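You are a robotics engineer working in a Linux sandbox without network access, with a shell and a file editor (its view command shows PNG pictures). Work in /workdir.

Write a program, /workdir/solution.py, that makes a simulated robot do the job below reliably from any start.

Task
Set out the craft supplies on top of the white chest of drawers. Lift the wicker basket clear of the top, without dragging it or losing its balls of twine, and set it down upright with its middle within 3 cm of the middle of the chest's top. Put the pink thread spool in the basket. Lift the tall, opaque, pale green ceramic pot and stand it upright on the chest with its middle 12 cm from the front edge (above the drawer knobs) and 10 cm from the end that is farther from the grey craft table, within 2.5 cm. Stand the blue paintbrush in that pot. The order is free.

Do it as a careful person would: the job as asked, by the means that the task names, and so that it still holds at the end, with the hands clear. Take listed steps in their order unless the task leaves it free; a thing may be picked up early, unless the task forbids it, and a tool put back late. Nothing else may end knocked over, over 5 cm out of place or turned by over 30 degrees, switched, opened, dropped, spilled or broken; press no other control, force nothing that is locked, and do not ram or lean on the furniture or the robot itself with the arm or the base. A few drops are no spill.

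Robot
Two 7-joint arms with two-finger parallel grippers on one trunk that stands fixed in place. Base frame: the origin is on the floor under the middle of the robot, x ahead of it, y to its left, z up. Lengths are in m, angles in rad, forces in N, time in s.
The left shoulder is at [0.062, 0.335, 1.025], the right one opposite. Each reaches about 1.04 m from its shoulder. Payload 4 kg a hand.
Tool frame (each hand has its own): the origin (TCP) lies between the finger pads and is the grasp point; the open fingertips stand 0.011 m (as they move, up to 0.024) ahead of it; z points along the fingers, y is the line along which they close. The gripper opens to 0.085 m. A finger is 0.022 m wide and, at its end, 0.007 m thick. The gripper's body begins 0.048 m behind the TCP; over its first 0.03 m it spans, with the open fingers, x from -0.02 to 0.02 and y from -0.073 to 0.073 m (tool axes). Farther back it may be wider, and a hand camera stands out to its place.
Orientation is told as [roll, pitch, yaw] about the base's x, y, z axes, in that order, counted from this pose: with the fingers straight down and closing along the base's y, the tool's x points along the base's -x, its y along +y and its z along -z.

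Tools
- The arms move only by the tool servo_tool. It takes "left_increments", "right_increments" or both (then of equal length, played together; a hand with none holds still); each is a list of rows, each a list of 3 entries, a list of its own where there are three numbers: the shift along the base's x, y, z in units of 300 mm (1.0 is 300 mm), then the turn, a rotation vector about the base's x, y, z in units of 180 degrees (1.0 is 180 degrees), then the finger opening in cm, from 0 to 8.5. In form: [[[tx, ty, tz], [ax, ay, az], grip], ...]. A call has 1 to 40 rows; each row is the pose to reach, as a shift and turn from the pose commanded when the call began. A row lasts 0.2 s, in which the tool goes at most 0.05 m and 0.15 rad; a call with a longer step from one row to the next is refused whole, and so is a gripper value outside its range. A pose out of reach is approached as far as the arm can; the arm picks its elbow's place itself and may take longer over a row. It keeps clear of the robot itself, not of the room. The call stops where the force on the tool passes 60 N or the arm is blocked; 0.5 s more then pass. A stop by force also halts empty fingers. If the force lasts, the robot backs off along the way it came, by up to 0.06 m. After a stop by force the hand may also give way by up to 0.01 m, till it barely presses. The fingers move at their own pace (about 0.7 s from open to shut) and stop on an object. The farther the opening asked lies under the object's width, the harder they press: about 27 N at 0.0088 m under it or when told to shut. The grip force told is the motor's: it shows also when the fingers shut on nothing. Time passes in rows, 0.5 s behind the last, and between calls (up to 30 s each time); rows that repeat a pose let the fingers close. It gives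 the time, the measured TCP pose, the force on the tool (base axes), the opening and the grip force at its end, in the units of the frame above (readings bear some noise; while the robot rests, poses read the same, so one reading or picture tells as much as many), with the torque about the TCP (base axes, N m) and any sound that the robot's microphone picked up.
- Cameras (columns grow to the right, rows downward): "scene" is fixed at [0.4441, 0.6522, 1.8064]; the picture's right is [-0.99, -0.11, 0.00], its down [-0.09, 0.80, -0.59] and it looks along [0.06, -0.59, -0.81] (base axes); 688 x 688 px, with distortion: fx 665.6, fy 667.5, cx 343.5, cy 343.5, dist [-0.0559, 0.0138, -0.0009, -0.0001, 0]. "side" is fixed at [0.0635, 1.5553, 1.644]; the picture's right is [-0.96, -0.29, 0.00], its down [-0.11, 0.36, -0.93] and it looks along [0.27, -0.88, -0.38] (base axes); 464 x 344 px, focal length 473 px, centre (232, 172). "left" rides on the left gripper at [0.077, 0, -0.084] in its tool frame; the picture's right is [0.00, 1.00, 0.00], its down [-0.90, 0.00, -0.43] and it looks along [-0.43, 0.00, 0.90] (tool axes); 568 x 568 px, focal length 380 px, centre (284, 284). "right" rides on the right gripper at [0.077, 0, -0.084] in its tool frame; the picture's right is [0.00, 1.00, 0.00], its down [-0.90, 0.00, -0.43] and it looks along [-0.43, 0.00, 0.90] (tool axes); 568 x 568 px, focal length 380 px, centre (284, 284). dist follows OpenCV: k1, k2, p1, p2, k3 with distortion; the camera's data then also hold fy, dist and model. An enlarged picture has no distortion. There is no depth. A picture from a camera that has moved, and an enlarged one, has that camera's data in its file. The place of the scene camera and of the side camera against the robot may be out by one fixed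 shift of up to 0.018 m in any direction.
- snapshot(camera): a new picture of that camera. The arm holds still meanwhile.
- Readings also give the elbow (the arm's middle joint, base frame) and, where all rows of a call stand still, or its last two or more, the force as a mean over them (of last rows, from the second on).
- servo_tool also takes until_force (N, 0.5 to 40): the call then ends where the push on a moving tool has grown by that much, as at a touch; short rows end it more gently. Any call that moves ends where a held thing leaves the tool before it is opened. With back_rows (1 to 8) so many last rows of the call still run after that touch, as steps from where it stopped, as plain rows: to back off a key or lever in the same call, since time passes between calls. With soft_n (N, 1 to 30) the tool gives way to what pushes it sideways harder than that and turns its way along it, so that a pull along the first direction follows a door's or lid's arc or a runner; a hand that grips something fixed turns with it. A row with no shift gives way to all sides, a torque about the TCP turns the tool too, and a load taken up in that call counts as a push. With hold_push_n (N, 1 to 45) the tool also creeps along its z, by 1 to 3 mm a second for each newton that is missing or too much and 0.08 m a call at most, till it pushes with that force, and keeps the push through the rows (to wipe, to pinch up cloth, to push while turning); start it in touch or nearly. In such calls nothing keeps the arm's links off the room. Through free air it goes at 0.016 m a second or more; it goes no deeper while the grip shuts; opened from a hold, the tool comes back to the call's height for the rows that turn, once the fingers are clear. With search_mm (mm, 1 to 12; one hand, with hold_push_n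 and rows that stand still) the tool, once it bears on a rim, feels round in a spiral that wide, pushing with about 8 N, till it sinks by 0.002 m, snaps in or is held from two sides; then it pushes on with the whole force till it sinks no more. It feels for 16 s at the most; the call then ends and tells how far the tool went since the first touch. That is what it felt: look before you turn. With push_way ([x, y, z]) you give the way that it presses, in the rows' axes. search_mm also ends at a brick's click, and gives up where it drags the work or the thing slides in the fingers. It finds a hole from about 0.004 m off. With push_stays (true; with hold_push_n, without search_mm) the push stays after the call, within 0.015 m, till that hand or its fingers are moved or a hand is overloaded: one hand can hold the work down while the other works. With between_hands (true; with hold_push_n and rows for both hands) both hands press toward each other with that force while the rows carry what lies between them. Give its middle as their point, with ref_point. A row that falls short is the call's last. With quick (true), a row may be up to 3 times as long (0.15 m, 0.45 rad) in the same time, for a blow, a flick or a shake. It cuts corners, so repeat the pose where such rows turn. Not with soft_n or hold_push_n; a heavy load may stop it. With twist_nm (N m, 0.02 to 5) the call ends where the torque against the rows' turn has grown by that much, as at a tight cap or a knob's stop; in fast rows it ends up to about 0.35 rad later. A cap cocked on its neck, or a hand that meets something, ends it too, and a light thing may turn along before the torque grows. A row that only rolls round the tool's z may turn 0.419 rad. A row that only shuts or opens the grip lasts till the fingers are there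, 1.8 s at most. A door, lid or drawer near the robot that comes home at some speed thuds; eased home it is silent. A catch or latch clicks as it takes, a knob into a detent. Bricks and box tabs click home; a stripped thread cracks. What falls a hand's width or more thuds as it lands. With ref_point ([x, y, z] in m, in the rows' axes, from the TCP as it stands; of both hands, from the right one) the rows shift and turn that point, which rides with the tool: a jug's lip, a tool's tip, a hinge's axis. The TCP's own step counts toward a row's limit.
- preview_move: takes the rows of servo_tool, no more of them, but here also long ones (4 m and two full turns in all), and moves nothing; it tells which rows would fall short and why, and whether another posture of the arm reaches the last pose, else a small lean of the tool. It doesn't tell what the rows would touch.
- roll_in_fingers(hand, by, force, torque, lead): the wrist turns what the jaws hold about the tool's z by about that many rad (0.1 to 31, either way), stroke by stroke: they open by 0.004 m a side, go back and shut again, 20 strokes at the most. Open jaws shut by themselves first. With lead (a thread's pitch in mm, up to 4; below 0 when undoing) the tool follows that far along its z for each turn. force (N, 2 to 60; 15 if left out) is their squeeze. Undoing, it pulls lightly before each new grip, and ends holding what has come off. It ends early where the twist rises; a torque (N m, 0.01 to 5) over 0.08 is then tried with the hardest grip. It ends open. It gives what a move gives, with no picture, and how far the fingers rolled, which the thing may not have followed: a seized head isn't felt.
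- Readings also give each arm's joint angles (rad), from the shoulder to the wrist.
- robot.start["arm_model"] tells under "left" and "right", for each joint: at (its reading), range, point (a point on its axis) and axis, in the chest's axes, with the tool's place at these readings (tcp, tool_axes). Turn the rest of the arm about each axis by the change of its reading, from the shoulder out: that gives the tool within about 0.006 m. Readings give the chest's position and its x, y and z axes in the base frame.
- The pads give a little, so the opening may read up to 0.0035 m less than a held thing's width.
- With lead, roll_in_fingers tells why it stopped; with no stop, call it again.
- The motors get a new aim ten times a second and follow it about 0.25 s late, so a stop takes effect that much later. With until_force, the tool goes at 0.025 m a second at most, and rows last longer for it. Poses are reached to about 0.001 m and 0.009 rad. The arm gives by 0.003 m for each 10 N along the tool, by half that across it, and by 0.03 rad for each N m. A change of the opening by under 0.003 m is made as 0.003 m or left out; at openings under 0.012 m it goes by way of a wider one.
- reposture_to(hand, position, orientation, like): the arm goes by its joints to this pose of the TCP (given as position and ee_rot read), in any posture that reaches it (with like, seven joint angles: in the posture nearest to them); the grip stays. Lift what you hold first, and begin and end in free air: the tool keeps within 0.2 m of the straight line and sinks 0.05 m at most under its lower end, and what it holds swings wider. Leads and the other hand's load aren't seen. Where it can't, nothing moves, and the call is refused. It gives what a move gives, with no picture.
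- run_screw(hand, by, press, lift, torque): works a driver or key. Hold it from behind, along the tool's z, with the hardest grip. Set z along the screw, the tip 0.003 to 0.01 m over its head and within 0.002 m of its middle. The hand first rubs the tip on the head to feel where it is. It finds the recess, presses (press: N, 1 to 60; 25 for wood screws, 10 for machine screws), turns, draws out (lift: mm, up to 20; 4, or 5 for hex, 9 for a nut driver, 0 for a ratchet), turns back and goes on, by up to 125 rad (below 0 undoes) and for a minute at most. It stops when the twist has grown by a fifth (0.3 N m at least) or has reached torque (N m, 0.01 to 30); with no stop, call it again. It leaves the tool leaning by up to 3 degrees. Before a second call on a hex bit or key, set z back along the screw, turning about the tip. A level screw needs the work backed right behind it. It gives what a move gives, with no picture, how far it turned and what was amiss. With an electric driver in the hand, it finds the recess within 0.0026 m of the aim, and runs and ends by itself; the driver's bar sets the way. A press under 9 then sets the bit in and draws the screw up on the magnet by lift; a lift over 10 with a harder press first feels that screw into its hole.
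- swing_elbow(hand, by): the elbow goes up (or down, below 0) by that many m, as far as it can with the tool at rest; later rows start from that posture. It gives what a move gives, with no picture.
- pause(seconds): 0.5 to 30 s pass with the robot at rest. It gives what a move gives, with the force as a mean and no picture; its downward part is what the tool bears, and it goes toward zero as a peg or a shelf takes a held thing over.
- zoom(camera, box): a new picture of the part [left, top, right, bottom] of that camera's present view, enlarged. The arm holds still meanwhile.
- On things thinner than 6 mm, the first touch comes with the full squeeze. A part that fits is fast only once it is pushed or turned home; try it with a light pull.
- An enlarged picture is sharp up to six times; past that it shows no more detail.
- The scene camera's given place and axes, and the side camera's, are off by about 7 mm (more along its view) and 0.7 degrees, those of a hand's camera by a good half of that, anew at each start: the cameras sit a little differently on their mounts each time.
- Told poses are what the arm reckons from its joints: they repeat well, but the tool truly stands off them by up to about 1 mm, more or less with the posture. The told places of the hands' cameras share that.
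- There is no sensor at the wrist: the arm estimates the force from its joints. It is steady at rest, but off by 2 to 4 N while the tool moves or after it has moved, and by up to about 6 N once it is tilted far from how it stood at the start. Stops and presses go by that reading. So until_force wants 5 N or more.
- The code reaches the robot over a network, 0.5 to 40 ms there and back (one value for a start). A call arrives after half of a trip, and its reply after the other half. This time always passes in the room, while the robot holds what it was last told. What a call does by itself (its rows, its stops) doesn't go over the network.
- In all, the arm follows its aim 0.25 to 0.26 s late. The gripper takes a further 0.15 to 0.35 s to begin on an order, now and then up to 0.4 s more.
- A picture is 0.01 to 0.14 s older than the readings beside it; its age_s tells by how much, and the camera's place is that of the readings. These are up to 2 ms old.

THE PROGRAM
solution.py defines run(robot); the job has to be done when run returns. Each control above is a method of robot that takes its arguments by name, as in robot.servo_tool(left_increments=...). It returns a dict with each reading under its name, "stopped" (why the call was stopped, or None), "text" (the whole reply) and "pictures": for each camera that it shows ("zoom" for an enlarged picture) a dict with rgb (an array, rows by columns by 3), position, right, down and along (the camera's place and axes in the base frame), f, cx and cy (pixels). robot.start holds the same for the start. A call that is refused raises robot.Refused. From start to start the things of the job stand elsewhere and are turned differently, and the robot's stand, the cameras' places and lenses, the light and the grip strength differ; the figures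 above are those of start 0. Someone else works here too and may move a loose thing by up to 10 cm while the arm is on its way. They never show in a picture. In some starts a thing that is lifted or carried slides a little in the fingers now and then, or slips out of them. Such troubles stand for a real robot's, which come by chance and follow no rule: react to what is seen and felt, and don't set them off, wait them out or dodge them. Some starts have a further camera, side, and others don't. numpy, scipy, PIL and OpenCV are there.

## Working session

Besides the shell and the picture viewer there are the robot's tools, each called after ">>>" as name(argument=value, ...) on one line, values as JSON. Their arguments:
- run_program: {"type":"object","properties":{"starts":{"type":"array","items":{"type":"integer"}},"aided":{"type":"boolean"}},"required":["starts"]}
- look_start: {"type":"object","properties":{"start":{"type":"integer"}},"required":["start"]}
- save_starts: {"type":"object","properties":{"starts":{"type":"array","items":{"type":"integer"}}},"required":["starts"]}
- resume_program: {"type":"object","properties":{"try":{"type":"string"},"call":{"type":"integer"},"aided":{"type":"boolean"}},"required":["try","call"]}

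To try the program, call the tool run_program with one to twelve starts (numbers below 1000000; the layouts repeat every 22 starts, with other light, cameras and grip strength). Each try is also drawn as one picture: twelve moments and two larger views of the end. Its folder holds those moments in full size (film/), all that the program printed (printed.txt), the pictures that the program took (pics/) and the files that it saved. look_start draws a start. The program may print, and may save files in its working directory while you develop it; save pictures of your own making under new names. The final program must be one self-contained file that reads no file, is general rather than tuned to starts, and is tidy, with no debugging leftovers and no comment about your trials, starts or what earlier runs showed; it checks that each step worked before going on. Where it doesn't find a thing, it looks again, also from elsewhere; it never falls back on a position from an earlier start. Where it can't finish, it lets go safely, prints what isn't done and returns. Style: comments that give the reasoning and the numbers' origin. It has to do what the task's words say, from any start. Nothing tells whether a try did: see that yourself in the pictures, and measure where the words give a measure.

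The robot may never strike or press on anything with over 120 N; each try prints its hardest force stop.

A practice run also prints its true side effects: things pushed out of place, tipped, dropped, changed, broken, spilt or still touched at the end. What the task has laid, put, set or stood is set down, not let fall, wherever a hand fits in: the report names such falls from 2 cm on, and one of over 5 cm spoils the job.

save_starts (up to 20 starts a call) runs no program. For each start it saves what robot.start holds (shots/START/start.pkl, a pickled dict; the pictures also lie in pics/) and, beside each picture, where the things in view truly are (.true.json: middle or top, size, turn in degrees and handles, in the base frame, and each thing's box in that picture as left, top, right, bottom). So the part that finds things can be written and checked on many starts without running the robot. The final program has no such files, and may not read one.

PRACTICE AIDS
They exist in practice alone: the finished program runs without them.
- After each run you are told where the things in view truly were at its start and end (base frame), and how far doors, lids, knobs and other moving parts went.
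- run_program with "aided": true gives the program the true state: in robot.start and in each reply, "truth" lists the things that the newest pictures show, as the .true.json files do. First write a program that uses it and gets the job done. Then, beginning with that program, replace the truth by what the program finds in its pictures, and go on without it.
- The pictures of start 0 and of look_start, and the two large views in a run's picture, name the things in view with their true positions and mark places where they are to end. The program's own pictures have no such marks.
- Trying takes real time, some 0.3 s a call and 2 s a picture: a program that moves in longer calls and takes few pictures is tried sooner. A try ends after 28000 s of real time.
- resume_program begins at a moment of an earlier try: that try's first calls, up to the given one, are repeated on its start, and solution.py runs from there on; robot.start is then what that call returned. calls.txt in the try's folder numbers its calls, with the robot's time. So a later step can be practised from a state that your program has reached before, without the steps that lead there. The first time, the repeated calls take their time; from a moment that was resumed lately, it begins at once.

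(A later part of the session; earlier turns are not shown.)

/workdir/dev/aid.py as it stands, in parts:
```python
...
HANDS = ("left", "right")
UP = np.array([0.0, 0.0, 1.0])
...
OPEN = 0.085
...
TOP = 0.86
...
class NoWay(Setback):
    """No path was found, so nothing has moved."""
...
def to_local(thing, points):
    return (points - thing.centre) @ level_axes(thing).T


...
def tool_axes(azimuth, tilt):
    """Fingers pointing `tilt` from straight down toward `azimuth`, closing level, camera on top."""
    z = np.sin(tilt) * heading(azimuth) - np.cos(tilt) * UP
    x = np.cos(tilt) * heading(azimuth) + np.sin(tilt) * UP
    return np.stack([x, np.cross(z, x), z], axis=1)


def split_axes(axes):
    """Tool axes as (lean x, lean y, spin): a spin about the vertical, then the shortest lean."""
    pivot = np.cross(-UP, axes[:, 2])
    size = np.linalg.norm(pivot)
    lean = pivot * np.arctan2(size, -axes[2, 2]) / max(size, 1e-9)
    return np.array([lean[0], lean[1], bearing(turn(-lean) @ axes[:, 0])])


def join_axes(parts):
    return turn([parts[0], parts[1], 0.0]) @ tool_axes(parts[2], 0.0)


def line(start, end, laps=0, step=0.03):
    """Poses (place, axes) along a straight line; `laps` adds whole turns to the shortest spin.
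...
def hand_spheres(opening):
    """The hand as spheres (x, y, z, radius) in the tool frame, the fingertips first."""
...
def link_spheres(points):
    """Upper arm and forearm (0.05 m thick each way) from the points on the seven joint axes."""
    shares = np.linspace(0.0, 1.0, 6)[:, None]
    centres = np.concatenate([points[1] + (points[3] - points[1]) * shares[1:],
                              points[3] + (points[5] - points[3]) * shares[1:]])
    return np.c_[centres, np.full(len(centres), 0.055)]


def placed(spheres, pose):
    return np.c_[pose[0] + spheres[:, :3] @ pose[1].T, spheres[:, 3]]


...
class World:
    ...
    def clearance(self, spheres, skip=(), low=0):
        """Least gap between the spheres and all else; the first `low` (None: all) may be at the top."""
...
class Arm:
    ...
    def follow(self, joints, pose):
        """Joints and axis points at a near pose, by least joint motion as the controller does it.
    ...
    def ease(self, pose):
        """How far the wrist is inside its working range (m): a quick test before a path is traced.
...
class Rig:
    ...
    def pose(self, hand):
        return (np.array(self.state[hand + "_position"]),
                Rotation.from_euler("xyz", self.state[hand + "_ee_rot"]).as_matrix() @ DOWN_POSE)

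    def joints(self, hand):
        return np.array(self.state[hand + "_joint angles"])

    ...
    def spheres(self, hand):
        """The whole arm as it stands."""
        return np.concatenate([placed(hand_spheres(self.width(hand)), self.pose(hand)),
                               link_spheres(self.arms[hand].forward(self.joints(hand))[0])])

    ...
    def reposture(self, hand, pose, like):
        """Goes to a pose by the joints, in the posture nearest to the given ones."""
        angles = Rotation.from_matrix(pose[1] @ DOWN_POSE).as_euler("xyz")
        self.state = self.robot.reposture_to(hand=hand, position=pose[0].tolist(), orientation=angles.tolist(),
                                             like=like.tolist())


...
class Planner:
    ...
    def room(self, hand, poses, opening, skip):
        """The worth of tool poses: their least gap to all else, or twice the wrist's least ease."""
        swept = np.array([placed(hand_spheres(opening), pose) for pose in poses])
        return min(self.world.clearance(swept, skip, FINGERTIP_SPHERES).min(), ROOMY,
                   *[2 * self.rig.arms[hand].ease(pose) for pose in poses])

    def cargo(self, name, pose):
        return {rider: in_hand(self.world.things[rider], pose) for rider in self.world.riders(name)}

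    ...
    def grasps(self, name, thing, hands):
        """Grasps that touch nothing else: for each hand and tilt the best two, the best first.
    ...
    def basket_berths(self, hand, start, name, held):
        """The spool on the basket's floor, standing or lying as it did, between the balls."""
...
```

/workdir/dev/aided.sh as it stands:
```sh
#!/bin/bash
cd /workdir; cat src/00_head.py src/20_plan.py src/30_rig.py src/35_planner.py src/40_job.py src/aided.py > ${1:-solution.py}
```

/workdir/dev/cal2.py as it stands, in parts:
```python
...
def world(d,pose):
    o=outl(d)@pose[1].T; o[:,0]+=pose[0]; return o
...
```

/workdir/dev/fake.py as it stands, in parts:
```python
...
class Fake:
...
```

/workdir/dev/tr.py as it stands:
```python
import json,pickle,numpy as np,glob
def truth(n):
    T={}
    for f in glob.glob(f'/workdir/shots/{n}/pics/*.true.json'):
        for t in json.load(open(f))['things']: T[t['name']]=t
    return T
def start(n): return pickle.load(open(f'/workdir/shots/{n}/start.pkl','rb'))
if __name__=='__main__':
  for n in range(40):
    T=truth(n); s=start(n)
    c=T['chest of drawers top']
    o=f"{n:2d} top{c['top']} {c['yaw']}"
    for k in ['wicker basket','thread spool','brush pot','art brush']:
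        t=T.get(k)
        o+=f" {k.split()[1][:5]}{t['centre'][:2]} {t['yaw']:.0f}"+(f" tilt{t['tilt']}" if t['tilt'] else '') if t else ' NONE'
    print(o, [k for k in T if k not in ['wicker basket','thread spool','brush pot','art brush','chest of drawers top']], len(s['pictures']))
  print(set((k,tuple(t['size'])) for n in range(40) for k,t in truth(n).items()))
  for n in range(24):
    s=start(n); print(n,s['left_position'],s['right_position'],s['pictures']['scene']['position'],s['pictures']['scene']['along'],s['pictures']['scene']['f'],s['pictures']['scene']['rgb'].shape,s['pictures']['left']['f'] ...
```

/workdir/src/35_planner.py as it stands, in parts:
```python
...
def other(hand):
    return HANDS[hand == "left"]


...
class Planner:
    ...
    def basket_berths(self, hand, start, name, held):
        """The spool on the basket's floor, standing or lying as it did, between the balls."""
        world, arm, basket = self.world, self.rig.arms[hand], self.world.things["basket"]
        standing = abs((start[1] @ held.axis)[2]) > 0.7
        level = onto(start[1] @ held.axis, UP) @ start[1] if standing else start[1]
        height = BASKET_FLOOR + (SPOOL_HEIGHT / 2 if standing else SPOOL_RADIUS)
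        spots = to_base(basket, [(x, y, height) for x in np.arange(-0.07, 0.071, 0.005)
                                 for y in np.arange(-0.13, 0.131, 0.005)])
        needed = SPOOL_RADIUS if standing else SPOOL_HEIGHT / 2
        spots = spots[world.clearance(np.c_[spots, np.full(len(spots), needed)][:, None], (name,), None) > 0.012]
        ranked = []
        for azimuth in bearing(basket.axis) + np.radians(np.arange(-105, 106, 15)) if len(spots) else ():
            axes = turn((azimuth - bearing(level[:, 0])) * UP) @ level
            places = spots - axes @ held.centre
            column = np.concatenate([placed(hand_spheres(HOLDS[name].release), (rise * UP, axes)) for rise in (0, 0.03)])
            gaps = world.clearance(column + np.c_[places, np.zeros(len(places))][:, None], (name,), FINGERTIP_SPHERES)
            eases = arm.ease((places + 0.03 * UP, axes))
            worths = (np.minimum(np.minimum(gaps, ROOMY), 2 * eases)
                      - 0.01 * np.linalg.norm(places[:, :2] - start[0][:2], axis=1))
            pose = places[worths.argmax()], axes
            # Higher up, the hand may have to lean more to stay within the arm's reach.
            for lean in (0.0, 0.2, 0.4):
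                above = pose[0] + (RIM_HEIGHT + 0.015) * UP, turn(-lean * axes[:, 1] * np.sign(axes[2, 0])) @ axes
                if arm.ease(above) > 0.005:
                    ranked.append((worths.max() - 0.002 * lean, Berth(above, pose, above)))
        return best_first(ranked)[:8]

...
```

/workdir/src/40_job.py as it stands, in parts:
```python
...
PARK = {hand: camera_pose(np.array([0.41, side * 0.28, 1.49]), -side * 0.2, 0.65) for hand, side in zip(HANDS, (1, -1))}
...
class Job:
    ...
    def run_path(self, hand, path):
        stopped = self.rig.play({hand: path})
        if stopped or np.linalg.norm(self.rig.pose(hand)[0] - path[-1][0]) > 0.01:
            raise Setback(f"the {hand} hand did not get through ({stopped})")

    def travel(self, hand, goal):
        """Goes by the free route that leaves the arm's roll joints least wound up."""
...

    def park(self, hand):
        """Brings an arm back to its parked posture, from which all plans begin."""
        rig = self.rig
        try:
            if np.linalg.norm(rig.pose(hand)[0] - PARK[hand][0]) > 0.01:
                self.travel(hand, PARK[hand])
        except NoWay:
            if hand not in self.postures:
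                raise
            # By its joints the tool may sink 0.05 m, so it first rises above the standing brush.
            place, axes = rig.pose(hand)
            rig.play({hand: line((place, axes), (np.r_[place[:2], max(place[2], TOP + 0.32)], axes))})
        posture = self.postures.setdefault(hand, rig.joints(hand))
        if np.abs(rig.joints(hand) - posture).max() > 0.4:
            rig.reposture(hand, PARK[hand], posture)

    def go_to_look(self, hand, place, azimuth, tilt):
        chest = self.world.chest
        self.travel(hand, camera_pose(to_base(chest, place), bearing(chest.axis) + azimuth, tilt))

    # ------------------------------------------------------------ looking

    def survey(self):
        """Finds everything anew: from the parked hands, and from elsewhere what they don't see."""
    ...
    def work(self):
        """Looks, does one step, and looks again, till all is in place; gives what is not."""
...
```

```bash
cd /workdir && python3 - <<'E'
p='src/40_job.py'; s=open(p).read()
old=s[s.index('    def park('):s.index('    def go_to_look')]
new='''    def park(self, hand):
        """Brings an arm back to its parked posture, from which all plans begin.

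        The last part goes by the joints, else the elbow would drift a little more each time.
        On that part the tool may sink 0.05 m, so it begins well above the standing brush.
        """
        rig, (place, axes), goal = self.rig, self.rig.pose(hand), PARK[hand]
        if hand not in self.postures:
            self.travel(hand, goal)
            self.postures[hand] = rig.joints(hand)
        elif np.abs(rig.joints(hand) - self.postures[hand]).max() > 0.1:
            rise = TOP + 0.32 - place[2]
            if rise > 0:
                self.travel(hand, (place + (goal[0] - place) * rise / (goal[0][2] - place[2]),
                                   join_axes([*split_axes(goal[1])[:2], split_axes(axes)[2]])))
            try:
                rig.reposture(hand, goal, self.postures[hand])
            except rig.robot.Refused:
                self.travel(hand, goal)

'''
s=s.replace(old,new)
open(p,'w').write(s)
E
dev/aided.sh dev/aid.py; cat > dev/t1.py <<'E'
from fake import *
np.set_printoptions(precision=4,suppress=True,linewidth=200)
Job.log=lambda *a:None
f=Fake(4); job=Job(f); job.survey(); P=job.plan
for g in P.grasps('spool',job.world.things['spool'],HANDS)[:8:2]:
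    c=P.cargo('spool',g.pose); print(g.hand,np.degrees(split_axes(g.pose[1])))
    for b in P.basket_berths(g.hand,g.pose,'spool',c['spool'])[:5]:
        print('   ',to_local(job.world.things['basket'],b.pose[0]),np.degrees(split_axes(b.pose[1])),np.degrees(split_axes(b.above[1])),np.array([P.room(g.hand,[p],.038,('spool',)) for p in [b.above]+line(b.above,b.pose)]),job.rig.arms[g.hand].ease(b.pose))
E
cd dev && python3 t1.py
```

```text
left [  3.6235 -13.523   15.    ]
left [  0. -24.   0.]
left [  0. -34.   0.]
    [0.0243 0.1035 0.0463] [  8.7998 -32.8415  15.    ] [  8.7998 -32.8415  15.    ] [0.02   0.02   0.02   0.0189 0.0128 0.0036] 0.0768581255662133
    [0.0191 0.095  0.0463] [  0. -34.   0.] [  0. -34.   0.] [0.02   0.02   0.02   0.0186 0.0076 0.0032] 0.08813038714698818
    [0.0143 0.0865 0.0463] [ -8.7998 -32.8415 -15.    ] [ -8.7998 -32.8415 -15.    ] [0.02   0.02   0.02   0.02   0.0059 0.0013] 0.08540667037295024
    [0.0199 0.083  0.0463] [-17.     -29.4449 -30.    ] [-17.     -29.4449 -30.    ] [ 0.02    0.02    0.02    0.02    0.0037 -0.0011] 0.05927363279986564
    [-0.0242  0.0042  0.0463] [-24.0416 -24.0416 -45.    ] [-24.0416 -24.0416 -45.    ] [ 0.02    0.02    0.02    0.02    0.0028 -0.0039] 0.07949631880615637
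left [ 1.5529 -5.7956 15.    ]
```

```bash
cd /workdir && sed -i 's/turn(-lean \* axes\[:, 1\] \* np.sign(axes\[2, 0\])) @ axes/turn(lean * axes[:, 1]) @ axes/' src/35_planner.py && dev/aided.sh dev/aid.py && cd dev && python3 t1.py; cd ..; time python3 dev/fake.py "range(22)" "[0]" | cut -c1-330
```

```text
left [  3.6235 -13.523   15.    ]
    [-0.0368  0.0118  0.0478] [ -9.8995  -9.8995 -45.    ] [-18.0023 -18.0023 -45.    ] [0.02   0.02   0.02   0.02   0.0105 0.0067] 0.014576121267814046
    [-0.0322  0.0163  0.0478] [ -7.     -12.1244 -30.    ] [-12.7296 -22.0483 -30.    ] [0.02   0.02   0.02   0.02   0.0132 0.0065] 0.02125266237413803
    [-0.0322  0.0237  0.0478] [  7.     -12.1244  30.    ] [ 12.7296 -22.0483  30.    ] [0.02   0.02   0.02   0.02   0.0132 0.0065] 0.015098598725628909
    [-0.0368  0.0118  0.0478] [ -9.8995  -9.8995 -45.    ] [-26.1052 -26.1052 -45.    ] [0.02   0.02   0.02   0.02   0.0102 0.0067] 0.014576121267814046
    [-0.0322  0.0163  0.0478] [ -7.     -12.1244 -30.    ] [-18.4592 -31.9722 -30.    ] [0.02   0.02   0.02   0.02   0.0131 0.0065] 0.02125266237413803
left [  0. -24.   0.]
    [0.0263 0.1128 0.0472] [ 12.     -20.7846  30.    ] [ 17.7296 -30.7085  30.    ] [0.02   0.02   0.02   0.0145 0.0106 0.0061] 0.01176777222170855
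    [0.0263 0.1128 0.0472] [ 12.     -20.7846  30.    ] [ 23.4592 -40.6324  30.    ] [0.02   0.02   0.02   0.0154 0.0111 0.0061] 0.01176777222170855
    [0.0208 0.1039 0.0472] [  6.2117 -23.1822  15.    ] [  9.1775 -34.2509  15.    ] [0.02   0.02   0.02   0.018  0.0117 0.0046] 0.03000354002623451
    [-0.028   0.017   0.0472] [ 16.9706 -16.9706  45.    ] [ 25.0734 -25.0734  45.    ] [0.02   0.02   0.02   0.02   0.0069 0.0038] 0.028080351197367404
    [-0.028   0.023   0.0472] [-16.9706 -16.9706 -45.    ] [-25.0734 -25.0734 -45.    ] [0.02   0.02   0.02   0.02   0.0069 0.0038] 0.04533088580268474
left [  0. -34.   0.]
    [0.0599 0.112  0.0463] [ 17.     -29.4449  30.    ] [ 22.7296 -39.3688  30.    ] [0.02   0.02   0.02   0.0172 0.0132 0.0081] 0.0231064993769442
    [0.0599 0.112  0.0463] [ 17.     -29.4449  30.    ] [ 28.4592 -49.2927  30.    ] [0.02   0.02   0.02   0.0178 0.0136 0.0081] 0.0231064993769442
    [0.0408 0.1158 0.0463] [ 24.0416 -24.0416  45.    ] [ 32.1445 -32.1445  45.    ] [0.02   0.02   0.0193 0.0157 0.0122 0.005 ] 0.011423137934458372
    [0.0408 0.1158 0.0463] [ 24.0416 -24.0416  45.    ] [ 40.2473 -40.2473  45.    ] [0.02   0.02   0.0189 0.0154 0.012  0.005 ] 0.011423137934458372
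    [0.0243 0.1035 0.0463] [  8.7998 -32.8415  15.    ] [  8.7998 -32.8415  15.    ] [0.02   0.02   0.02   0.0189 0.0128 0.0036] 0.0768581255662133
left [ 1.5529 -5.7956 15.    ]
    [-0.061   0.0006  0.048 ] [ -3.      -5.1962 -30.    ] [ -8.7296 -15.1201 -30.    ] [ 0.02    0.02    0.02    0.0115  0.0044 -0.0009] 0.008806180583487033
    [-0.061   0.0294  0.048 ] [ 3.     -5.1962 30.    ] [  8.7296 -15.1201  30.    ] [ 0.0166  0.02    0.02    0.0115  0.0044 -0.0009] 0.008466132212376798
    [-0.0561  0.0203  0.048 ] [ -1.5529  -5.7956 -15.    ] [ -4.5188 -16.8642 -15.    ] [ 0.02    0.02    0.02    0.02    0.0187 -0.0009] 0.008246278812386487
    [-0.0561  0.0347  0.048 ] [ 1.5529 -5.7956 15.    ] [  4.5188 -16.8642  15.    ] [ 0.02    0.02    0.02    0.02    0.0051 -0.0011] 0.008060072712326227
    [-0.061   0.0006  0.048 ] [ -3.      -5.1962 -30.    ] [-14.4592 -25.044  -30.    ] [ 0.02    0.02    0.02    0.0097  0.0027 -0.0009] 0.008806180583487033
0 0 None undone=['brush', 'basket'] t=131 cpu=8 spl 013 013 pol 02 02 brr 017 017 <SETBACK no free way for the right hand None > <SETBACK no free way for the right hand None > <SETBACK no free way for the right hand None > <SETBACK no free way for the right hand None > <SETBACK no free way for the right hand None > <SETBACK no f
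1 0 None undone=[] t=205 cpu=12 spl 008 008 brr 02 02 pol 02 02 brr 016 016 ba 
2 0 None undone=[] t=177 cpu=4 spl 013 013 pol 02 02 brr 017 017 <SETBACK no free way for the left hand None [> ba 
3 0 None undone=[] t=164 cpu=9 spl 012 012 pol 02 02 brr 02 02 ba 
4 0 None undone=['brush', 'basket'] t=120 cpu=9 spl 008 008 pol 02 02 brr 017 017 <SETBACK no free way for the left hand None [> <SETBACK no free way for the left hand None [> <SETBACK no free way for the left hand None [> <SETBACK no free way for the left hand None [> <SETBACK no free way for the left hand None [> <SETBACK no f
5 0 None undone=[] t=165 cpu=11 spl 010 010 pol 02 02 brr 02 02 ba 
6 0 None undone=[] t=207 cpu=21 spl 014 014 brr 02 02 pol 02 02 brr 015 015 ba 
7 0 None undone=[] t=176 cpu=9 spl 007 007 pol 02 02 brr 017 017 <SETBACK no free way for the left hand None [> ba 
8 0 None undone=[] t=161 cpu=3 spl 010 010 pol 02 02 brr 02 02 ba 
9 0 None undone=[] t=163 cpu=7 spl 008 008 pol 02 02 brr 02 02 ba 
10 0 None undone=[] t=176 cpu=6 spl 012 012 pol 02 02 brr 015 015 ba 
11 0 None undone=[] t=163 cpu=9 spl 012 012 pol 02 02 brr 02 02 ba 
12 0 None undone=[] t=175 cpu=6 spl 012 012 pol 02 02 brr 015 015 ba 
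13 0 None undone=[] t=197 cpu=7 spl 010 010 brr 02 02 pol 02 02 brr 016 016 ba 
14 0 None undone=['brush', 'basket'] t=203 cpu=9 spl 014 014 pol 02 02 brr 012 012 <SETBACK no free way for the right hand None > <SETBACK no free way for the right hand None > <SETBACK no free way for the right hand None > <SETBACK no free way for the right hand None > <SETBACK no free way for the right hand None > <SETBACK no 
Setback: no free way for the right hand.
Setback: no free way for the right hand.
Setback: no free way for the right hand.
Setback: no free way for the right h
15 0 None undone=[] t=165 cpu=10 spl 008 008 pol 02 02 brr 017 017 ba 
16 0 None undone=[] t=162 cpu=6 spl 007 007 pol 02 02 brr 02 02 ba 
17 0 None undone=[] t=164 cpu=7 spl 010 010 pol 02 02 brr 02 02 ba 
18 0 None undone=[] t=197 cpu=5 spl 010 010 brr 02 02 pol 02 02 brr 016 016 ba 
19 0 None undone=[] t=164 cpu=6 spl 012 012 pol 02 02 brr 02 02 ba 
20 0 None undone=['brush', 'basket'] t=117 cpu=8 spl 006 006 pol 02 02 brr 017 017 <SETBACK no free way for the left hand None [> <SETBACK no free way for the left hand None [> <SETBACK no free way for the left hand None [> <SETBACK no free way for the left hand None [> <SETBACK no free way for the left hand None [> <SETBACK no 
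21 0 None undone=['brush', 'basket'] t=123 cpu=7 spl 014 014 pol 02 02 brr 018 018 <SETBACK no free way for the left hand None [> <SETBACK no free way for the left hand None [> <SETBACK no free way for the left hand None [> <SETBACK no free way for the left hand None [> <SETBACK no free way for the left hand None [> <SETBACK no 
real	1m31.249s
user	2m57.164s
sys	0m0.402s
```

```bash
cd /workdir && cat > dev/t2.py <<'E'
from fake import *
np.set_printoptions(precision=3,suppress=True,linewidth=200)
Job.log=lambda *a:None
def why(self,hand,joints,path,body,margin,skip=(),low=0,alone=False):
    swept=np.array([placed(body,p) for p in path]); c=self.world.clearance(swept,skip,low)
    if c.min()<margin: return f'body {c.min():.3f} at {c.argmin()}/{len(path)}'
    links=[]
    for k,p in enumerate(path):
        r=self.rig.arms[hand].follow(joints,p)
        if r is None: return f'reach at {k}/{len(path)} {joints}'
        joints=r[0]; links.append(link_spheres(r[1]))
    c=self.world.clearance(np.array(links))
    if c.min()<.02: return f'links {c.min():.3f} at {c.argmin()}/{len(path)} {joints}'
    own=np.concatenate([swept,links],axis=1); b=self.rig.spheres(other(hand))
    d=(np.linalg.norm(own[:,:,None,:3]-b[:,:3],axis=-1)-own[:,:,None,3]-b[:,3]).min(axis=(1,2))
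    return f'other {d.min():.3f} at {d.argmin()}/{len(path)} start {d[0]:.3f}'
T=Job.travel
def travel(self,hand,goal):
    try: T(self,hand,goal)
    except NoWay:
        r=self.rig; print(hand,r.pose(hand)[0],np.degrees(split_axes(r.pose(hand)[1])),r.joints(hand),'->',goal[0],np.degrees(split_axes(goal[1])),'other',r.joints(other(hand)))
        print('   ',why(self.plan,hand,r.joints(hand),line(r.pose(hand),goal),hand_spheres(OPEN),0.0)); raise SystemExit
Job.travel=travel
for n in eval(sys.argv[1]):
    try: Job(Fake(n,int(sys.argv[2]))).work()
    except SystemExit: pass
E
cd dev && python3 t2.py "[0,14,4,21]" 0
```

```text
right [ 0.53  -0.255  1.042] [-52.3   -29.407 -60.477] [ 1.36   0.689  1.001  1.732  0.568  1.04  -1.851] -> [ 0.476 -0.266  1.18 ] [  7.399 -36.5   -60.477] other [-0.009 -0.228 -0.036  1.155 -0.112  1.571  0.134]
    links -0.061 at 9/10 [ 1.571 -0.483  0.852  1.819  0.721  1.103 -1.879]
right [ 0.508 -0.257  1.015] [-44.419 -80.475 158.543] [1.291 0.862 0.541 2.412 1.75  1.217 0.01 ] -> [ 0.458 -0.269  1.18 ] [  7.399 -36.5   158.543] other [ 0.301 -0.235  0.132  1.161  0.008  1.565  0.04 ]
    links -0.068 at 10/11 [ 1.509 -0.5    0.772  1.849  0.714  1.12   1.927]
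left [ 0.719 -0.033  1.151] [-57.968 -16.093 -74.485] [ 0.509  0.822  0.849  0.95  -1.629  1.465  1.507] -> [0.679 0.007 1.18 ] [ -7.399 -36.5   -74.485] other [ 0.716  0.677  0.179  1.418  0.976  1.323 -2.021]
    other 0.019 at 8/9 start 0.076
left [ 0.619 -0.033  1.151] [-57.968 -16.093 -74.485] [ 0.658  0.557  0.759  1.396 -1.468  1.32   1.698] -> [0.591 0.007 1.18 ] [ -7.399 -36.5   -74.485] other [ 1.357  0.734  1.332  1.581  0.075  1.132 -1.49 ]
    other -0.020 at 8/9 start 0.077
```

```bash
cd /workdir && python3 - <<'E'
p='src/40_job.py'; s=open(p).read()
old=s[s.index('    def travel('):s.index('    def go_to_look')]
new='''    def travel(self, hand, *goals):
        """Goes to the first goal with a free route, the way that winds the arm's roll joints least."""
        rig = self.rig
        for goal in goals:
            routes = list(self.plan.routes(hand, rig.joints(hand), rig.pose(hand), goal, hand_spheres(OPEN)))
            if routes:
                rig.asked[hand] = OPEN
                return self.run_path(hand, min(routes, key=lambda route: np.abs(route[1][::2]).sum())[0])
        raise NoWay(f"no free way for the {hand} hand")

    def park(self, hand):
        """Brings an arm back to its parked posture, from which all plans begin.

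        The last part goes by the joints, else the elbow would drift a little more each time.
        On that part the tool may sink 0.05 m, so it begins that much above the standing brush.
        """
        rig, (place, axes), goal = self.rig, self.rig.pose(hand), PARK[hand]
        if hand not in self.postures:
            self.travel(hand, goal)
            self.postures[hand] = rig.joints(hand)
        elif np.abs(rig.joints(hand) - self.postures[hand]).max() > 0.1:
            rise, spin = TOP + 0.30 - place[2], split_axes(axes)[2]
            if rise > 0.02:
                places = place + (goal[0] - place) * rise / (goal[0][2] - place[2]), place + rise * UP
                leans = axes, join_axes([*split_axes(goal[1])[:2], spin]), tool_axes(spin, 0.0)
                self.travel(hand, *itertools.product(places, leans))
            try:
                rig.reposture(hand, goal, self.postures[hand])
            except rig.robot.Refused:
                self.travel(hand, goal)

'''
s=s.replace(old,new)
open(p,'w').write(s)
p='dev/t2.py'; s=open(p).read()
s=s.replace("def travel(self,hand,goal):\n    try: T(self,hand,goal)","def travel(self,hand,*goals):\n    goal=goals[0]\n    try: T(self,hand,*goals)")
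open(p,'w').write(s)
E
dev/aided.sh dev/aid.py;  time python3 dev/fake.py "range(22)" "[0,2]" | cut -c1-330
```

```text
0 0 None undone=[] t=165 cpu=3 spl 013 013 pol 02 02 brr 017 017 ba 
1 0 None undone=[] t=201 cpu=10 spl 008 008 brr 02 02 pol 02 02 brr 016 016 ba 
2 0 None undone=[] t=168 cpu=5 spl 013 013 pol 02 02 brr 017 017 ba 
3 0 None undone=[] t=157 cpu=9 spl 012 012 pol 02 02 brr 02 02 ba 
4 0 None undone=[] t=163 cpu=9 spl 008 008 pol 02 02 brr 017 017 ba 
5 0 None undone=[] t=160 cpu=10 spl 010 010 pol 02 02 brr 02 02 ba 
6 0 None undone=[] t=200 cpu=19 spl 014 014 brr 02 02 pol 02 02 brr 015 015 ba 
7 0 None undone=[] t=167 cpu=7 spl 007 007 pol 02 02 brr 017 017 ba 
8 0 None undone=[] t=157 cpu=3 spl 010 010 pol 02 02 brr 02 02 ba 
9 0 None undone=[] t=159 cpu=6 spl 008 008 pol 02 02 brr 02 02 ba 
10 0 None undone=[] t=169 cpu=3 spl 012 012 pol 02 02 brr 015 015 ba 
11 0 None undone=[] t=159 cpu=8 spl 012 012 pol 02 02 brr 02 02 ba 
12 0 None undone=[] t=168 cpu=3 spl 012 012 pol 02 02 brr 015 015 ba 
13 0 None undone=[] t=194 cpu=4 spl 010 010 brr 02 02 pol 02 02 brr 016 016 ba 
14 0 None undone=[] t=167 cpu=7 spl 014 014 pol 02 02 brr 012 012 ba 
15 0 None undone=[] t=161 cpu=6 spl 008 008 pol 02 02 brr 017 017 ba 
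16 0 None undone=[] t=157 cpu=5 spl 007 007 pol 02 02 brr 02 02 ba 
17 0 None undone=[] t=160 cpu=6 spl 010 010 pol 02 02 brr 02 02 ba 
18 0 None undone=[] t=193 cpu=4 spl 010 010 brr 02 02 pol 02 02 brr 016 016 ba 
19 0 None undone=[] t=159 cpu=6 spl 012 012 pol 02 02 brr 02 02 ba 
20 0 None undone=[] t=159 cpu=6 spl 006 006 pol 02 02 brr 017 017 ba 
21 0 None undone=[] t=168 cpu=3 spl 014 014 pol 02 02 brr 018 018 ba 
0 2 ('basket', [0.064, 0.132], 2) undone=[] t=165 cpu=3 spl 014 014 pol 02 02 brr 017 017 ba 
1 2 ('pot', [-0.173, 0.238], 0) undone=[] t=201 cpu=7 spl 008 008 brr 02 02 pol 02 02 brr 016 016 ba 
2 2 ('basket', [0.059, 0.229], 3) undone=[] t=167 cpu=3 spl 013 013 pol 02 02 brr 017 017 ba 
3 2 ('pot', [-0.133, 0.309], 0) undone=[] t=157 cpu=6 spl 012 012 pol 02 02 brr 02 02 ba 
4 2 ('brush', [-0.083, -0.18], -133) undone=[] t=203 cpu=12 spl 008 008 brr 02 02 pol 02 02 brr 016 016 ba 
5 2 ('spool', [-0.075, 0.327], 0) undone=[] t=160 cpu=6 spl 011 011 pol 02 02 brr 02 02 ba 
6 2 ('spool', [-0.165, 0.036], 0) undone=[] t=200 cpu=17 spl 014 014 brr 02 02 pol 02 02 brr 015 015 ba 
7 2 ('basket', [0.047, 0.152], -7) undone=[] t=167 cpu=9 spl 008 008 pol 02 02 brr 017 017 ba 
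8 2 ('brush', [-0.175, -0.246], -9) undone=[] t=194 cpu=4 spl 010 010 brr 02 02 pol 02 02 brr 016 016 ba 
9 2 ('brush', [-0.105, 0.093], -32) undone=['brush', 'basket'] t=77 cpu=6 spl 008 008 <NOWAY no way to move the brush> pol 02 02 <NOWAY no way to move the brush> <NOWAY no way to move the brush> <NOWAY the brush is in the basket's way> 
10 2 ('pot', [-0.138, 0.307], 0) undone=[] t=169 cpu=4 spl 012 012 pol 02 02 brr 015 015 ba 
11 2 ('basket', [0.046, 0.25], -1) undone=[] t=158 cpu=12 spl 012 012 pol 02 02 brr 02 02 ba 
12 2 ('basket', [0.099, 0.232], 0) undone=[] t=167 cpu=4 spl 010 010 pol 02 02 brr 015 015 ba 
13 2 ('basket', [0.065, 0.108], 3) undone=[] t=193 cpu=5 spl 010 010 brr 02 02 pol 02 02 brr 016 016 ba 
14 2 ('basket', [0.051, 0.259], -2) undone=[] t=167 cpu=7 spl 014 014 pol 02 02 brr 012 012 ba 
15 2 ('brush', [-0.066, -0.103], -64) undone=[] t=200 cpu=12 spl 008 008 brr 02 02 pol 02 02 brr 016 016 ba 
16 2 ('brush', [-0.143, -0.24], -19) undone=[] t=194 cpu=7 spl 007 007 brr 02 02 pol 02 02 brr 016 016 ba 
17 2 ('brush', [-0.192, -0.235], 60) undone=[] t=158 cpu=4 spl 010 010 pol 02 02 brr 016 016 ba 
18 2 ('spool', [-0.14, 0.139], 0) undone=[] t=193 cpu=4 spl 010 010 brr 02 02 pol 02 02 brr 016 016 ba 
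19 2 ('basket', [0.048, 0.238], -5) undone=[] t=161 cpu=6 spl 013 013 pol 02 02 brr 02 02 ba 
20 2 ('brush', [-0.148, -0.099], -98) undone=[] t=159 cpu=8 spl 006 006 pol 02 02 brr 017 017 ba 
21 2 ('pot', [-0.17, 0.362], 0) undone=[] t=166 cpu=4 <NOWAY no way to move the spool> pol 02 02 spl 014 014 brr 018 018 ba 
real	2m28.633s
user	4m52.784s
sys	0m0.645s
```

```bash
cd /workdir && dev/aided.sh && df -h . | tail -1
```

```text
/dev/vda        252G  1.9G   80G   3% /
```

>>> run_program(starts=[0,1,2,3,4,5,6,7,8,9,10,11], aided=true)

```text
start 0: the program crashed; ended at 15 s after 3 calls; force stops 0; side effects: none; picture: runs/008_start0/film.png
truly, at the start (base frame, m): wicker basket middle [0.74, 0.16, 0.925], turned -90.0 degrees; chest of drawers top top [0.66, 0.0, 0.86], turned -90.0 degrees; thread spool middle [0.451, 0.062, 0.881], turned -105.0 degrees; brush pot middle [0.505, 0.273, 0.915], turned 48.0 degrees; art brush middle [0.562, -0.113, 0.865], turned -176.0 degrees
truly, at the end (base frame, m): wicker basket middle [0.74, 0.16, 0.925], turned -90.0 degrees; chest of drawers top top [0.66, 0.0, 0.86], turned -90.0 degrees; thread spool middle [0.451, 0.062, 0.881], turned -105.0 degrees; brush pot middle [0.505, 0.273, 0.915], turned 48.0 degrees; art brush middle [0.562, -0.113, 0.865], turned -176.0 degrees
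Traceback (most recent call last):
  File "solution.py", line 1079, in run
    undone = job.work()
  File "solution.py", line 994, in work
    self.survey()
    ~~~~~~~~~~~^^
  File "solution.py", line 810, in survey
    views = self.views(HANDS, "survey")
  File "solution.py", line 1027, in views
    self.record.append(dict(tag=tag, hand=hand, time=r["time"], truth=T, holding=dict(self.holding),
                                                     ~^^^^^^^^
KeyError: 'time'

start 1: the program crashed; ended at 15 s after 3 calls; force stops 0; side effects: none; picture: runs/008_start1/film.png
truly, at the start (base frame, m): wicker basket middle [0.84, 0.265, 0.925], turned -90.0 degrees; chest of drawers top top [0.76, 0.0, 0.86], turned -90.0 degrees; thread spool middle [0.571, 0.131, 0.881], turned -180.0 degrees; brush pot middle [0.613, 0.299, 0.915], turned 92.0 degrees; art brush middle [0.599, -0.295, 0.865], turned -89.0 degrees
truly, at the end (base frame, m): wicker basket middle [0.84, 0.265, 0.925], turned -90.0 degrees; chest of drawers top top [0.76, 0.0, 0.86], turned -90.0 degrees; thread spool middle [0.571, 0.131, 0.881], turned -180.0 degrees; brush pot middle [0.613, 0.299, 0.915], turned 92.0 degrees; art brush middle [0.599, -0.295, 0.865], turned -89.0 degrees
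Traceback (most recent call last):
  File "solution.py", line 1079, in run
    undone = job.work()
  File "solution.py", line 994, in work
    self.survey()
    ~~~~~~~~~~~^^
  File "solution.py", line 810, in survey
    views = self.views(HANDS, "survey")
  File "solution.py", line 1027, in views
    self.record.append(dict(tag=tag, hand=hand, time=r["time"], truth=T, holding=dict(self.holding),
                                                     ~^^^^^^^^
KeyError: 'time'

start 2: the program crashed; ended at 15 s after 3 calls; force stops 0; side effects: none; picture: runs/008_start2/film.png
truly, at the start (base frame, m): wicker basket middle [0.79, 0.261, 0.925], turned -90.0 degrees; chest of drawers top top [0.71, 0.0, 0.86], turned -90.0 degrees; thread spool middle [0.536, 0.156, 0.881], turned 57.0 degrees; brush pot middle [0.566, 0.264, 0.915], turned -176.0 degrees; art brush middle [0.56, -0.176, 0.865], turned 177.0 degrees
truly, at the end (base frame, m): wicker basket middle [0.79, 0.261, 0.925], turned -90.0 degrees; chest of drawers top top [0.71, 0.0, 0.86], turned -90.0 degrees; thread spool middle [0.536, 0.156, 0.881], turned 57.0 degrees; brush pot middle [0.566, 0.264, 0.915], turned -176.0 degrees; art brush middle [0.56, -0.176, 0.865], turned 177.0 degrees
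Traceback (most recent call last):
  File "solution.py", line 1079, in run
    undone = job.work()
  File "solution.py", line 994, in work
    self.survey()
    ~~~~~~~~~~~^^
  File "solution.py", line 810, in survey
    views = self.views(HANDS, "survey")
  File "solution.py", line 1027, in views
    self.record.append(dict(tag=tag, hand=hand, time=r["time"], truth=T, holding=dict(self.holding),
                                                     ~^^^^^^^^
KeyError: 'time'

start 3: the program crashed; ended at 15 s after 3 calls; force stops 0; side effects: none; picture: runs/008_start3/film.png
truly, at the start (base frame, m): wicker basket middle [0.79, 0.234, 0.925], turned -90.0 degrees; chest of drawers top top [0.71, 0.0, 0.86], turned -90.0 degrees; thread spool middle [0.561, 0.235, 0.881], turned 63.0 degrees; brush pot middle [0.551, 0.345, 0.915], turned -173.0 degrees; art brush middle [0.561, -0.146, 0.865], turned -31.0 degrees
truly, at the end (base frame, m): wicker basket middle [0.79, 0.234, 0.925], turned -90.0 degrees; chest of drawers top top [0.71, 0.0, 0.86], turned -90.0 degrees; thread spool middle [0.561, 0.235, 0.881], turned 63.0 degrees; brush pot middle [0.551, 0.345, 0.915], turned -173.0 degrees; art brush middle [0.561, -0.146, 0.865], turned -31.0 degrees
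Traceback (most recent call last):
  File "solution.py", line 1079, in run
    undone = job.work()
  File "solution.py", line 994, in work
    self.survey()
    ~~~~~~~~~~~^^
  File "solution.py", line 810, in survey
    views = self.views(HANDS, "survey")
  File "solution.py", line 1027, in views
    self.record.append(dict(tag=tag, hand=hand, time=r["time"], truth=T, holding=dict(self.holding),
                                                     ~^^^^^^^^
KeyError: 'time'

start 4: the program crashed; ended at 15 s after 3 calls; force stops 0; side effects: none; picture: runs/008_start4/film.png
truly, at the start (base frame, m): wicker basket middle [0.84, 0.242, 0.925], turned -90.0 degrees; chest of drawers top top [0.76, 0.0, 0.86], turned -90.0 degrees; thread spool middle [0.588, 0.217, 0.881], turned -68.0 degrees; brush pot middle [0.59, 0.329, 0.915], turned -126.0 degrees; art brush middle [0.648, -0.113, 0.865], turned -146.0 degrees
truly, at the end (base frame, m): wicker basket middle [0.84, 0.242, 0.925], turned -90.0 degrees; chest of drawers top top [0.76, 0.0, 0.86], turned -90.0 degrees; thread spool middle [0.588, 0.217, 0.881], turned -68.0 degrees; brush pot middle [0.59, 0.329, 0.915], turned -126.0 degrees; art brush middle [0.648, -0.113, 0.865], turned -146.0 degrees
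Traceback (most recent call last):
  File "solution.py", line 1079, in run
    undone = job.work()
  File "solution.py", line 994, in work
    self.survey()
    ~~~~~~~~~~~^^
  File "solution.py", line 810, in survey
    views = self.views(HANDS, "survey")
  File "solution.py", line 1027, in views
    self.record.append(dict(tag=tag, hand=hand, time=r["time"], truth=T, holding=dict(self.holding),
                                                     ~^^^^^^^^
KeyError: 'time'

start 5: the program crashed; ended at 15 s after 3 calls; force stops 0; side effects: none; picture: runs/008_start5/film.png
truly, at the start (base frame, m): wicker basket middle [0.79, 0.251, 0.925], turned -90.0 degrees; chest of drawers top top [0.71, 0.0, 0.86], turned -90.0 degrees; thread spool middle [0.623, 0.24, 0.881], turned 170.0 degrees; brush pot middle [0.547, 0.306, 0.915], turned -3.0 degrees; art brush middle [0.526, -0.091, 0.865], turned 60.0 degrees
truly, at the end (base frame, m): wicker basket middle [0.79, 0.251, 0.925], turned -90.0 degrees; chest of drawers top top [0.71, 0.0, 0.86], turned -90.0 degrees; thread spool middle [0.623, 0.24, 0.881], turned 170.0 degrees; brush pot middle [0.547, 0.306, 0.915], turned -3.0 degrees; art brush middle [0.526, -0.091, 0.865], turned 60.0 degrees
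Traceback (most recent call last):
  File "solution.py", line 1079, in run
    undone = job.work()
  File "solution.py", line 994, in work
    self.survey()
    ~~~~~~~~~~~^^
  File "solution.py", line 810, in survey
    views = self.views(HANDS, "survey")
  File "solution.py", line 1027, in views
    self.record.append(dict(tag=tag, hand=hand, time=r["time"], truth=T, holding=dict(self.holding),
                                                     ~^^^^^^^^
KeyError: 'time'

start 6: the program crashed; ended at 15 s after 3 calls; force stops 0; side effects: none; picture: runs/008_start6/film.png
truly, at the start (base frame, m): wicker basket middle [0.74, 0.172, 0.925], turned -90.0 degrees; chest of drawers top top [0.66, 0.0, 0.86], turned -90.0 degrees; thread spool middle [0.466, 0.059, 0.881], turned 175.0 degrees; brush pot middle [0.564, 0.288, 0.915], turned -1.0 degrees; art brush middle [0.644, -0.146, 0.865], turned -74.0 degrees
truly, at the end (base frame, m): wicker basket middle [0.74, 0.172, 0.925], turned -90.0 degrees; chest of drawers top top [0.66, 0.0, 0.86], turned -90.0 degrees; thread spool middle [0.466, 0.059, 0.881], turned 175.0 degrees; brush pot middle [0.564, 0.288, 0.915], turned -1.0 degrees; art brush middle [0.644, -0.146, 0.865], turned -74.0 degrees
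Traceback (most recent call last):
  File "solution.py", line 1079, in run
    undone = job.work()
  File "solution.py", line 994, in work
    self.survey()
    ~~~~~~~~~~~^^
  File "solution.py", line 810, in survey
    views = self.views(HANDS, "survey")
  File "solution.py", line 1027, in views
    self.record.append(dict(tag=tag, hand=hand, time=r["time"], truth=T, holding=dict(self.holding),
                                                     ~^^^^^^^^
KeyError: 'time'

start 7: the program crashed; ended at 15 s after 3 calls; force stops 0; side effects: none; picture: runs/008_start7/film.png
truly, at the start (base frame, m): wicker basket middle [0.84, 0.16, 0.925], turned -90.0 degrees; chest of drawers top top [0.76, 0.0, 0.86], turned -90.0 degrees; thread spool middle [0.571, 0.005, 0.881], turned 68.0 degrees; brush pot middle [0.591, 0.294, 0.915], turned -19.0 degrees; art brush middle [0.603, -0.209, 0.865], turned 170.0 degrees
truly, at the end (base frame, m): wicker basket middle [0.84, 0.16, 0.925], turned -90.0 degrees; chest of drawers top top [0.76, 0.0, 0.86], turned -90.0 degrees; thread spool middle [0.571, 0.005, 0.881], turned 68.0 degrees; brush pot middle [0.591, 0.294, 0.915], turned -19.0 degrees; art brush middle [0.603, -0.209, 0.865], turned 170.0 degrees
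Traceback (most recent call last):
  File "solution.py", line 1079, in run
    undone = job.work()
  File "solution.py", line 994, in work
    self.survey()
    ~~~~~~~~~~~^^
  File "solution.py", line 810, in survey
    views = self.views(HANDS, "survey")
  File "solution.py", line 1027, in views
    self.record.append(dict(tag=tag, hand=hand, time=r["time"], truth=T, holding=dict(self.holding),
                                                     ~^^^^^^^^
KeyError: 'time'

start 8: the program crashed; ended at 15 s after 3 calls; force stops 0; side effects: none; picture: runs/008_start8/film.png
truly, at the start (base frame, m): wicker basket middle [0.79, 0.171, 0.925], turned -90.0 degrees; chest of drawers top top [0.71, 0.0, 0.86], turned -90.0 degrees; thread spool middle [0.55, 0.082, 0.881], turned 82.0 degrees; brush pot middle [0.566, 0.313, 0.915], turned -127.0 degrees; art brush middle [0.553, -0.205, 0.865], turned -18.0 degrees
truly, at the end (base frame, m): wicker basket middle [0.79, 0.171, 0.925], turned -90.0 degrees; chest of drawers top top [0.71, 0.0, 0.86], turned -90.0 degrees; thread spool middle [0.55, 0.082, 0.881], turned 82.0 degrees; brush pot middle [0.566, 0.313, 0.915], turned -127.0 degrees; art brush middle [0.553, -0.205, 0.865], turned -18.0 degrees
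Traceback (most recent call last):
  File "solution.py", line 1079, in run
    undone = job.work()
  File "solution.py", line 994, in work
    self.survey()
    ~~~~~~~~~~~^^
  File "solution.py", line 810, in survey
    views = self.views(HANDS, "survey")
  File "solution.py", line 1027, in views
    self.record.append(dict(tag=tag, hand=hand, time=r["time"], truth=T, holding=dict(self.holding),
                                                     ~^^^^^^^^
KeyError: 'time'

start 9: the program crashed; ended at 15 s after 3 calls; force stops 0; side effects: none; picture: runs/008_start9/film.png
truly, at the start (base frame, m): wicker basket middle [0.84, 0.263, 0.925], turned -90.0 degrees; chest of drawers top top [0.76, 0.0, 0.86], turned -90.0 degrees; thread spool middle [0.557, 0.206, 0.881], turned 67.0 degrees; brush pot middle [0.591, 0.306, 0.915], turned -167.0 degrees; art brush middle [0.602, 0.03, 0.865], turned -31.0 degrees
truly, at the end (base frame, m): wicker basket middle [0.84, 0.263, 0.925], turned -90.0 degrees; chest of drawers top top [0.76, 0.0, 0.86], turned -90.0 degrees; thread spool middle [0.557, 0.206, 0.881], turned 67.0 degrees; brush pot middle [0.591, 0.306, 0.915], turned -167.0 degrees; art brush middle [0.602, 0.03, 0.865], turned -31.0 degrees
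Traceback (most recent call last):
  File "solution.py", line 1079, in run
    undone = job.work()
  File "solution.py", line 994, in work
    self.survey()
    ~~~~~~~~~~~^^
  File "solution.py", line 810, in survey
    views = self.views(HANDS, "survey")
  File "solution.py", line 1027, in views
    self.record.append(dict(tag=tag, hand=hand, time=r["time"], truth=T, holding=dict(self.holding),
                                                     ~^^^^^^^^
KeyError: 'time'

start 10: the program crashed; ended at 15 s after 3 calls; force stops 0; side effects: none; picture: runs/008_start10/film.png
truly, at the start (base frame, m): wicker basket middle [0.79, 0.24, 0.925], turned -90.0 degrees; chest of drawers top top [0.71, 0.0, 0.86], turned -90.0 degrees; thread spool middle [0.531, 0.0, 0.881], turned -162.0 degrees; brush pot middle [0.595, 0.361, 0.915], turned -180.0 degrees; art brush middle [0.553, -0.172, 0.865], turned 165.0 degrees
truly, at the end (base frame, m): wicker basket middle [0.79, 0.24, 0.925], turned -90.0 degrees; chest of drawers top top [0.71, 0.0, 0.86], turned -90.0 degrees; thread spool middle [0.531, 0.0, 0.881], turned -162.0 degrees; brush pot middle [0.595, 0.361, 0.915], turned -180.0 degrees; art brush middle [0.553, -0.172, 0.865], turned 165.0 degrees
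Traceback (most recent call last):
  File "solution.py", line 1079, in run
    undone = job.work()
  File "solution.py", line 994, in work
    self.survey()
    ~~~~~~~~~~~^^
  File "solution.py", line 810, in survey
    views = self.views(HANDS, "survey")
  File "solution.py", line 1027, in views
    self.record.append(dict(tag=tag, hand=hand, time=r["time"], truth=T, holding=dict(self.holding),
                                                     ~^^^^^^^^
KeyError: 'time'

start 11: the program crashed; ended at 15 s after 3 calls; force stops 0; side effects: none; picture: runs/008_start11/film.png
truly, at the start (base frame, m): wicker basket middle [0.79, 0.265, 0.925], turned -90.0 degrees; chest of drawers top top [0.71, 0.0, 0.86], turned -90.0 degrees; thread spool middle [0.497, 0.234, 0.881], turned -176.0 degrees; brush pot middle [0.585, 0.336, 0.915], turned 133.0 degrees; art brush middle [0.575, -0.128, 0.865], turned -46.0 degrees
truly, at the end (base frame, m): wicker basket middle [0.79, 0.265, 0.925], turned -90.0 degrees; chest of drawers top top [0.71, 0.0, 0.86], turned -90.0 degrees; thread spool middle [0.497, 0.234, 0.881], turned -176.0 degrees; brush pot middle [0.585, 0.336, 0.915], turned 133.0 degrees; art brush middle [0.575, -0.128, 0.865], turned -46.0 degrees
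Traceback (most recent call last):
  File "solution.py", line 1079, in run
    undone = job.work()
  File "solution.py", line 994, in work
    self.survey()
    ~~~~~~~~~~~^^
  File "solution.py", line 810, in survey
    views = self.views(HANDS, "survey")
  File "solution.py", line 1027, in views
    self.record.append(dict(tag=tag, hand=hand, time=r["time"], truth=T, holding=dict(self.holding),
                                                     ~^^^^^^^^
KeyError: 'time'
```

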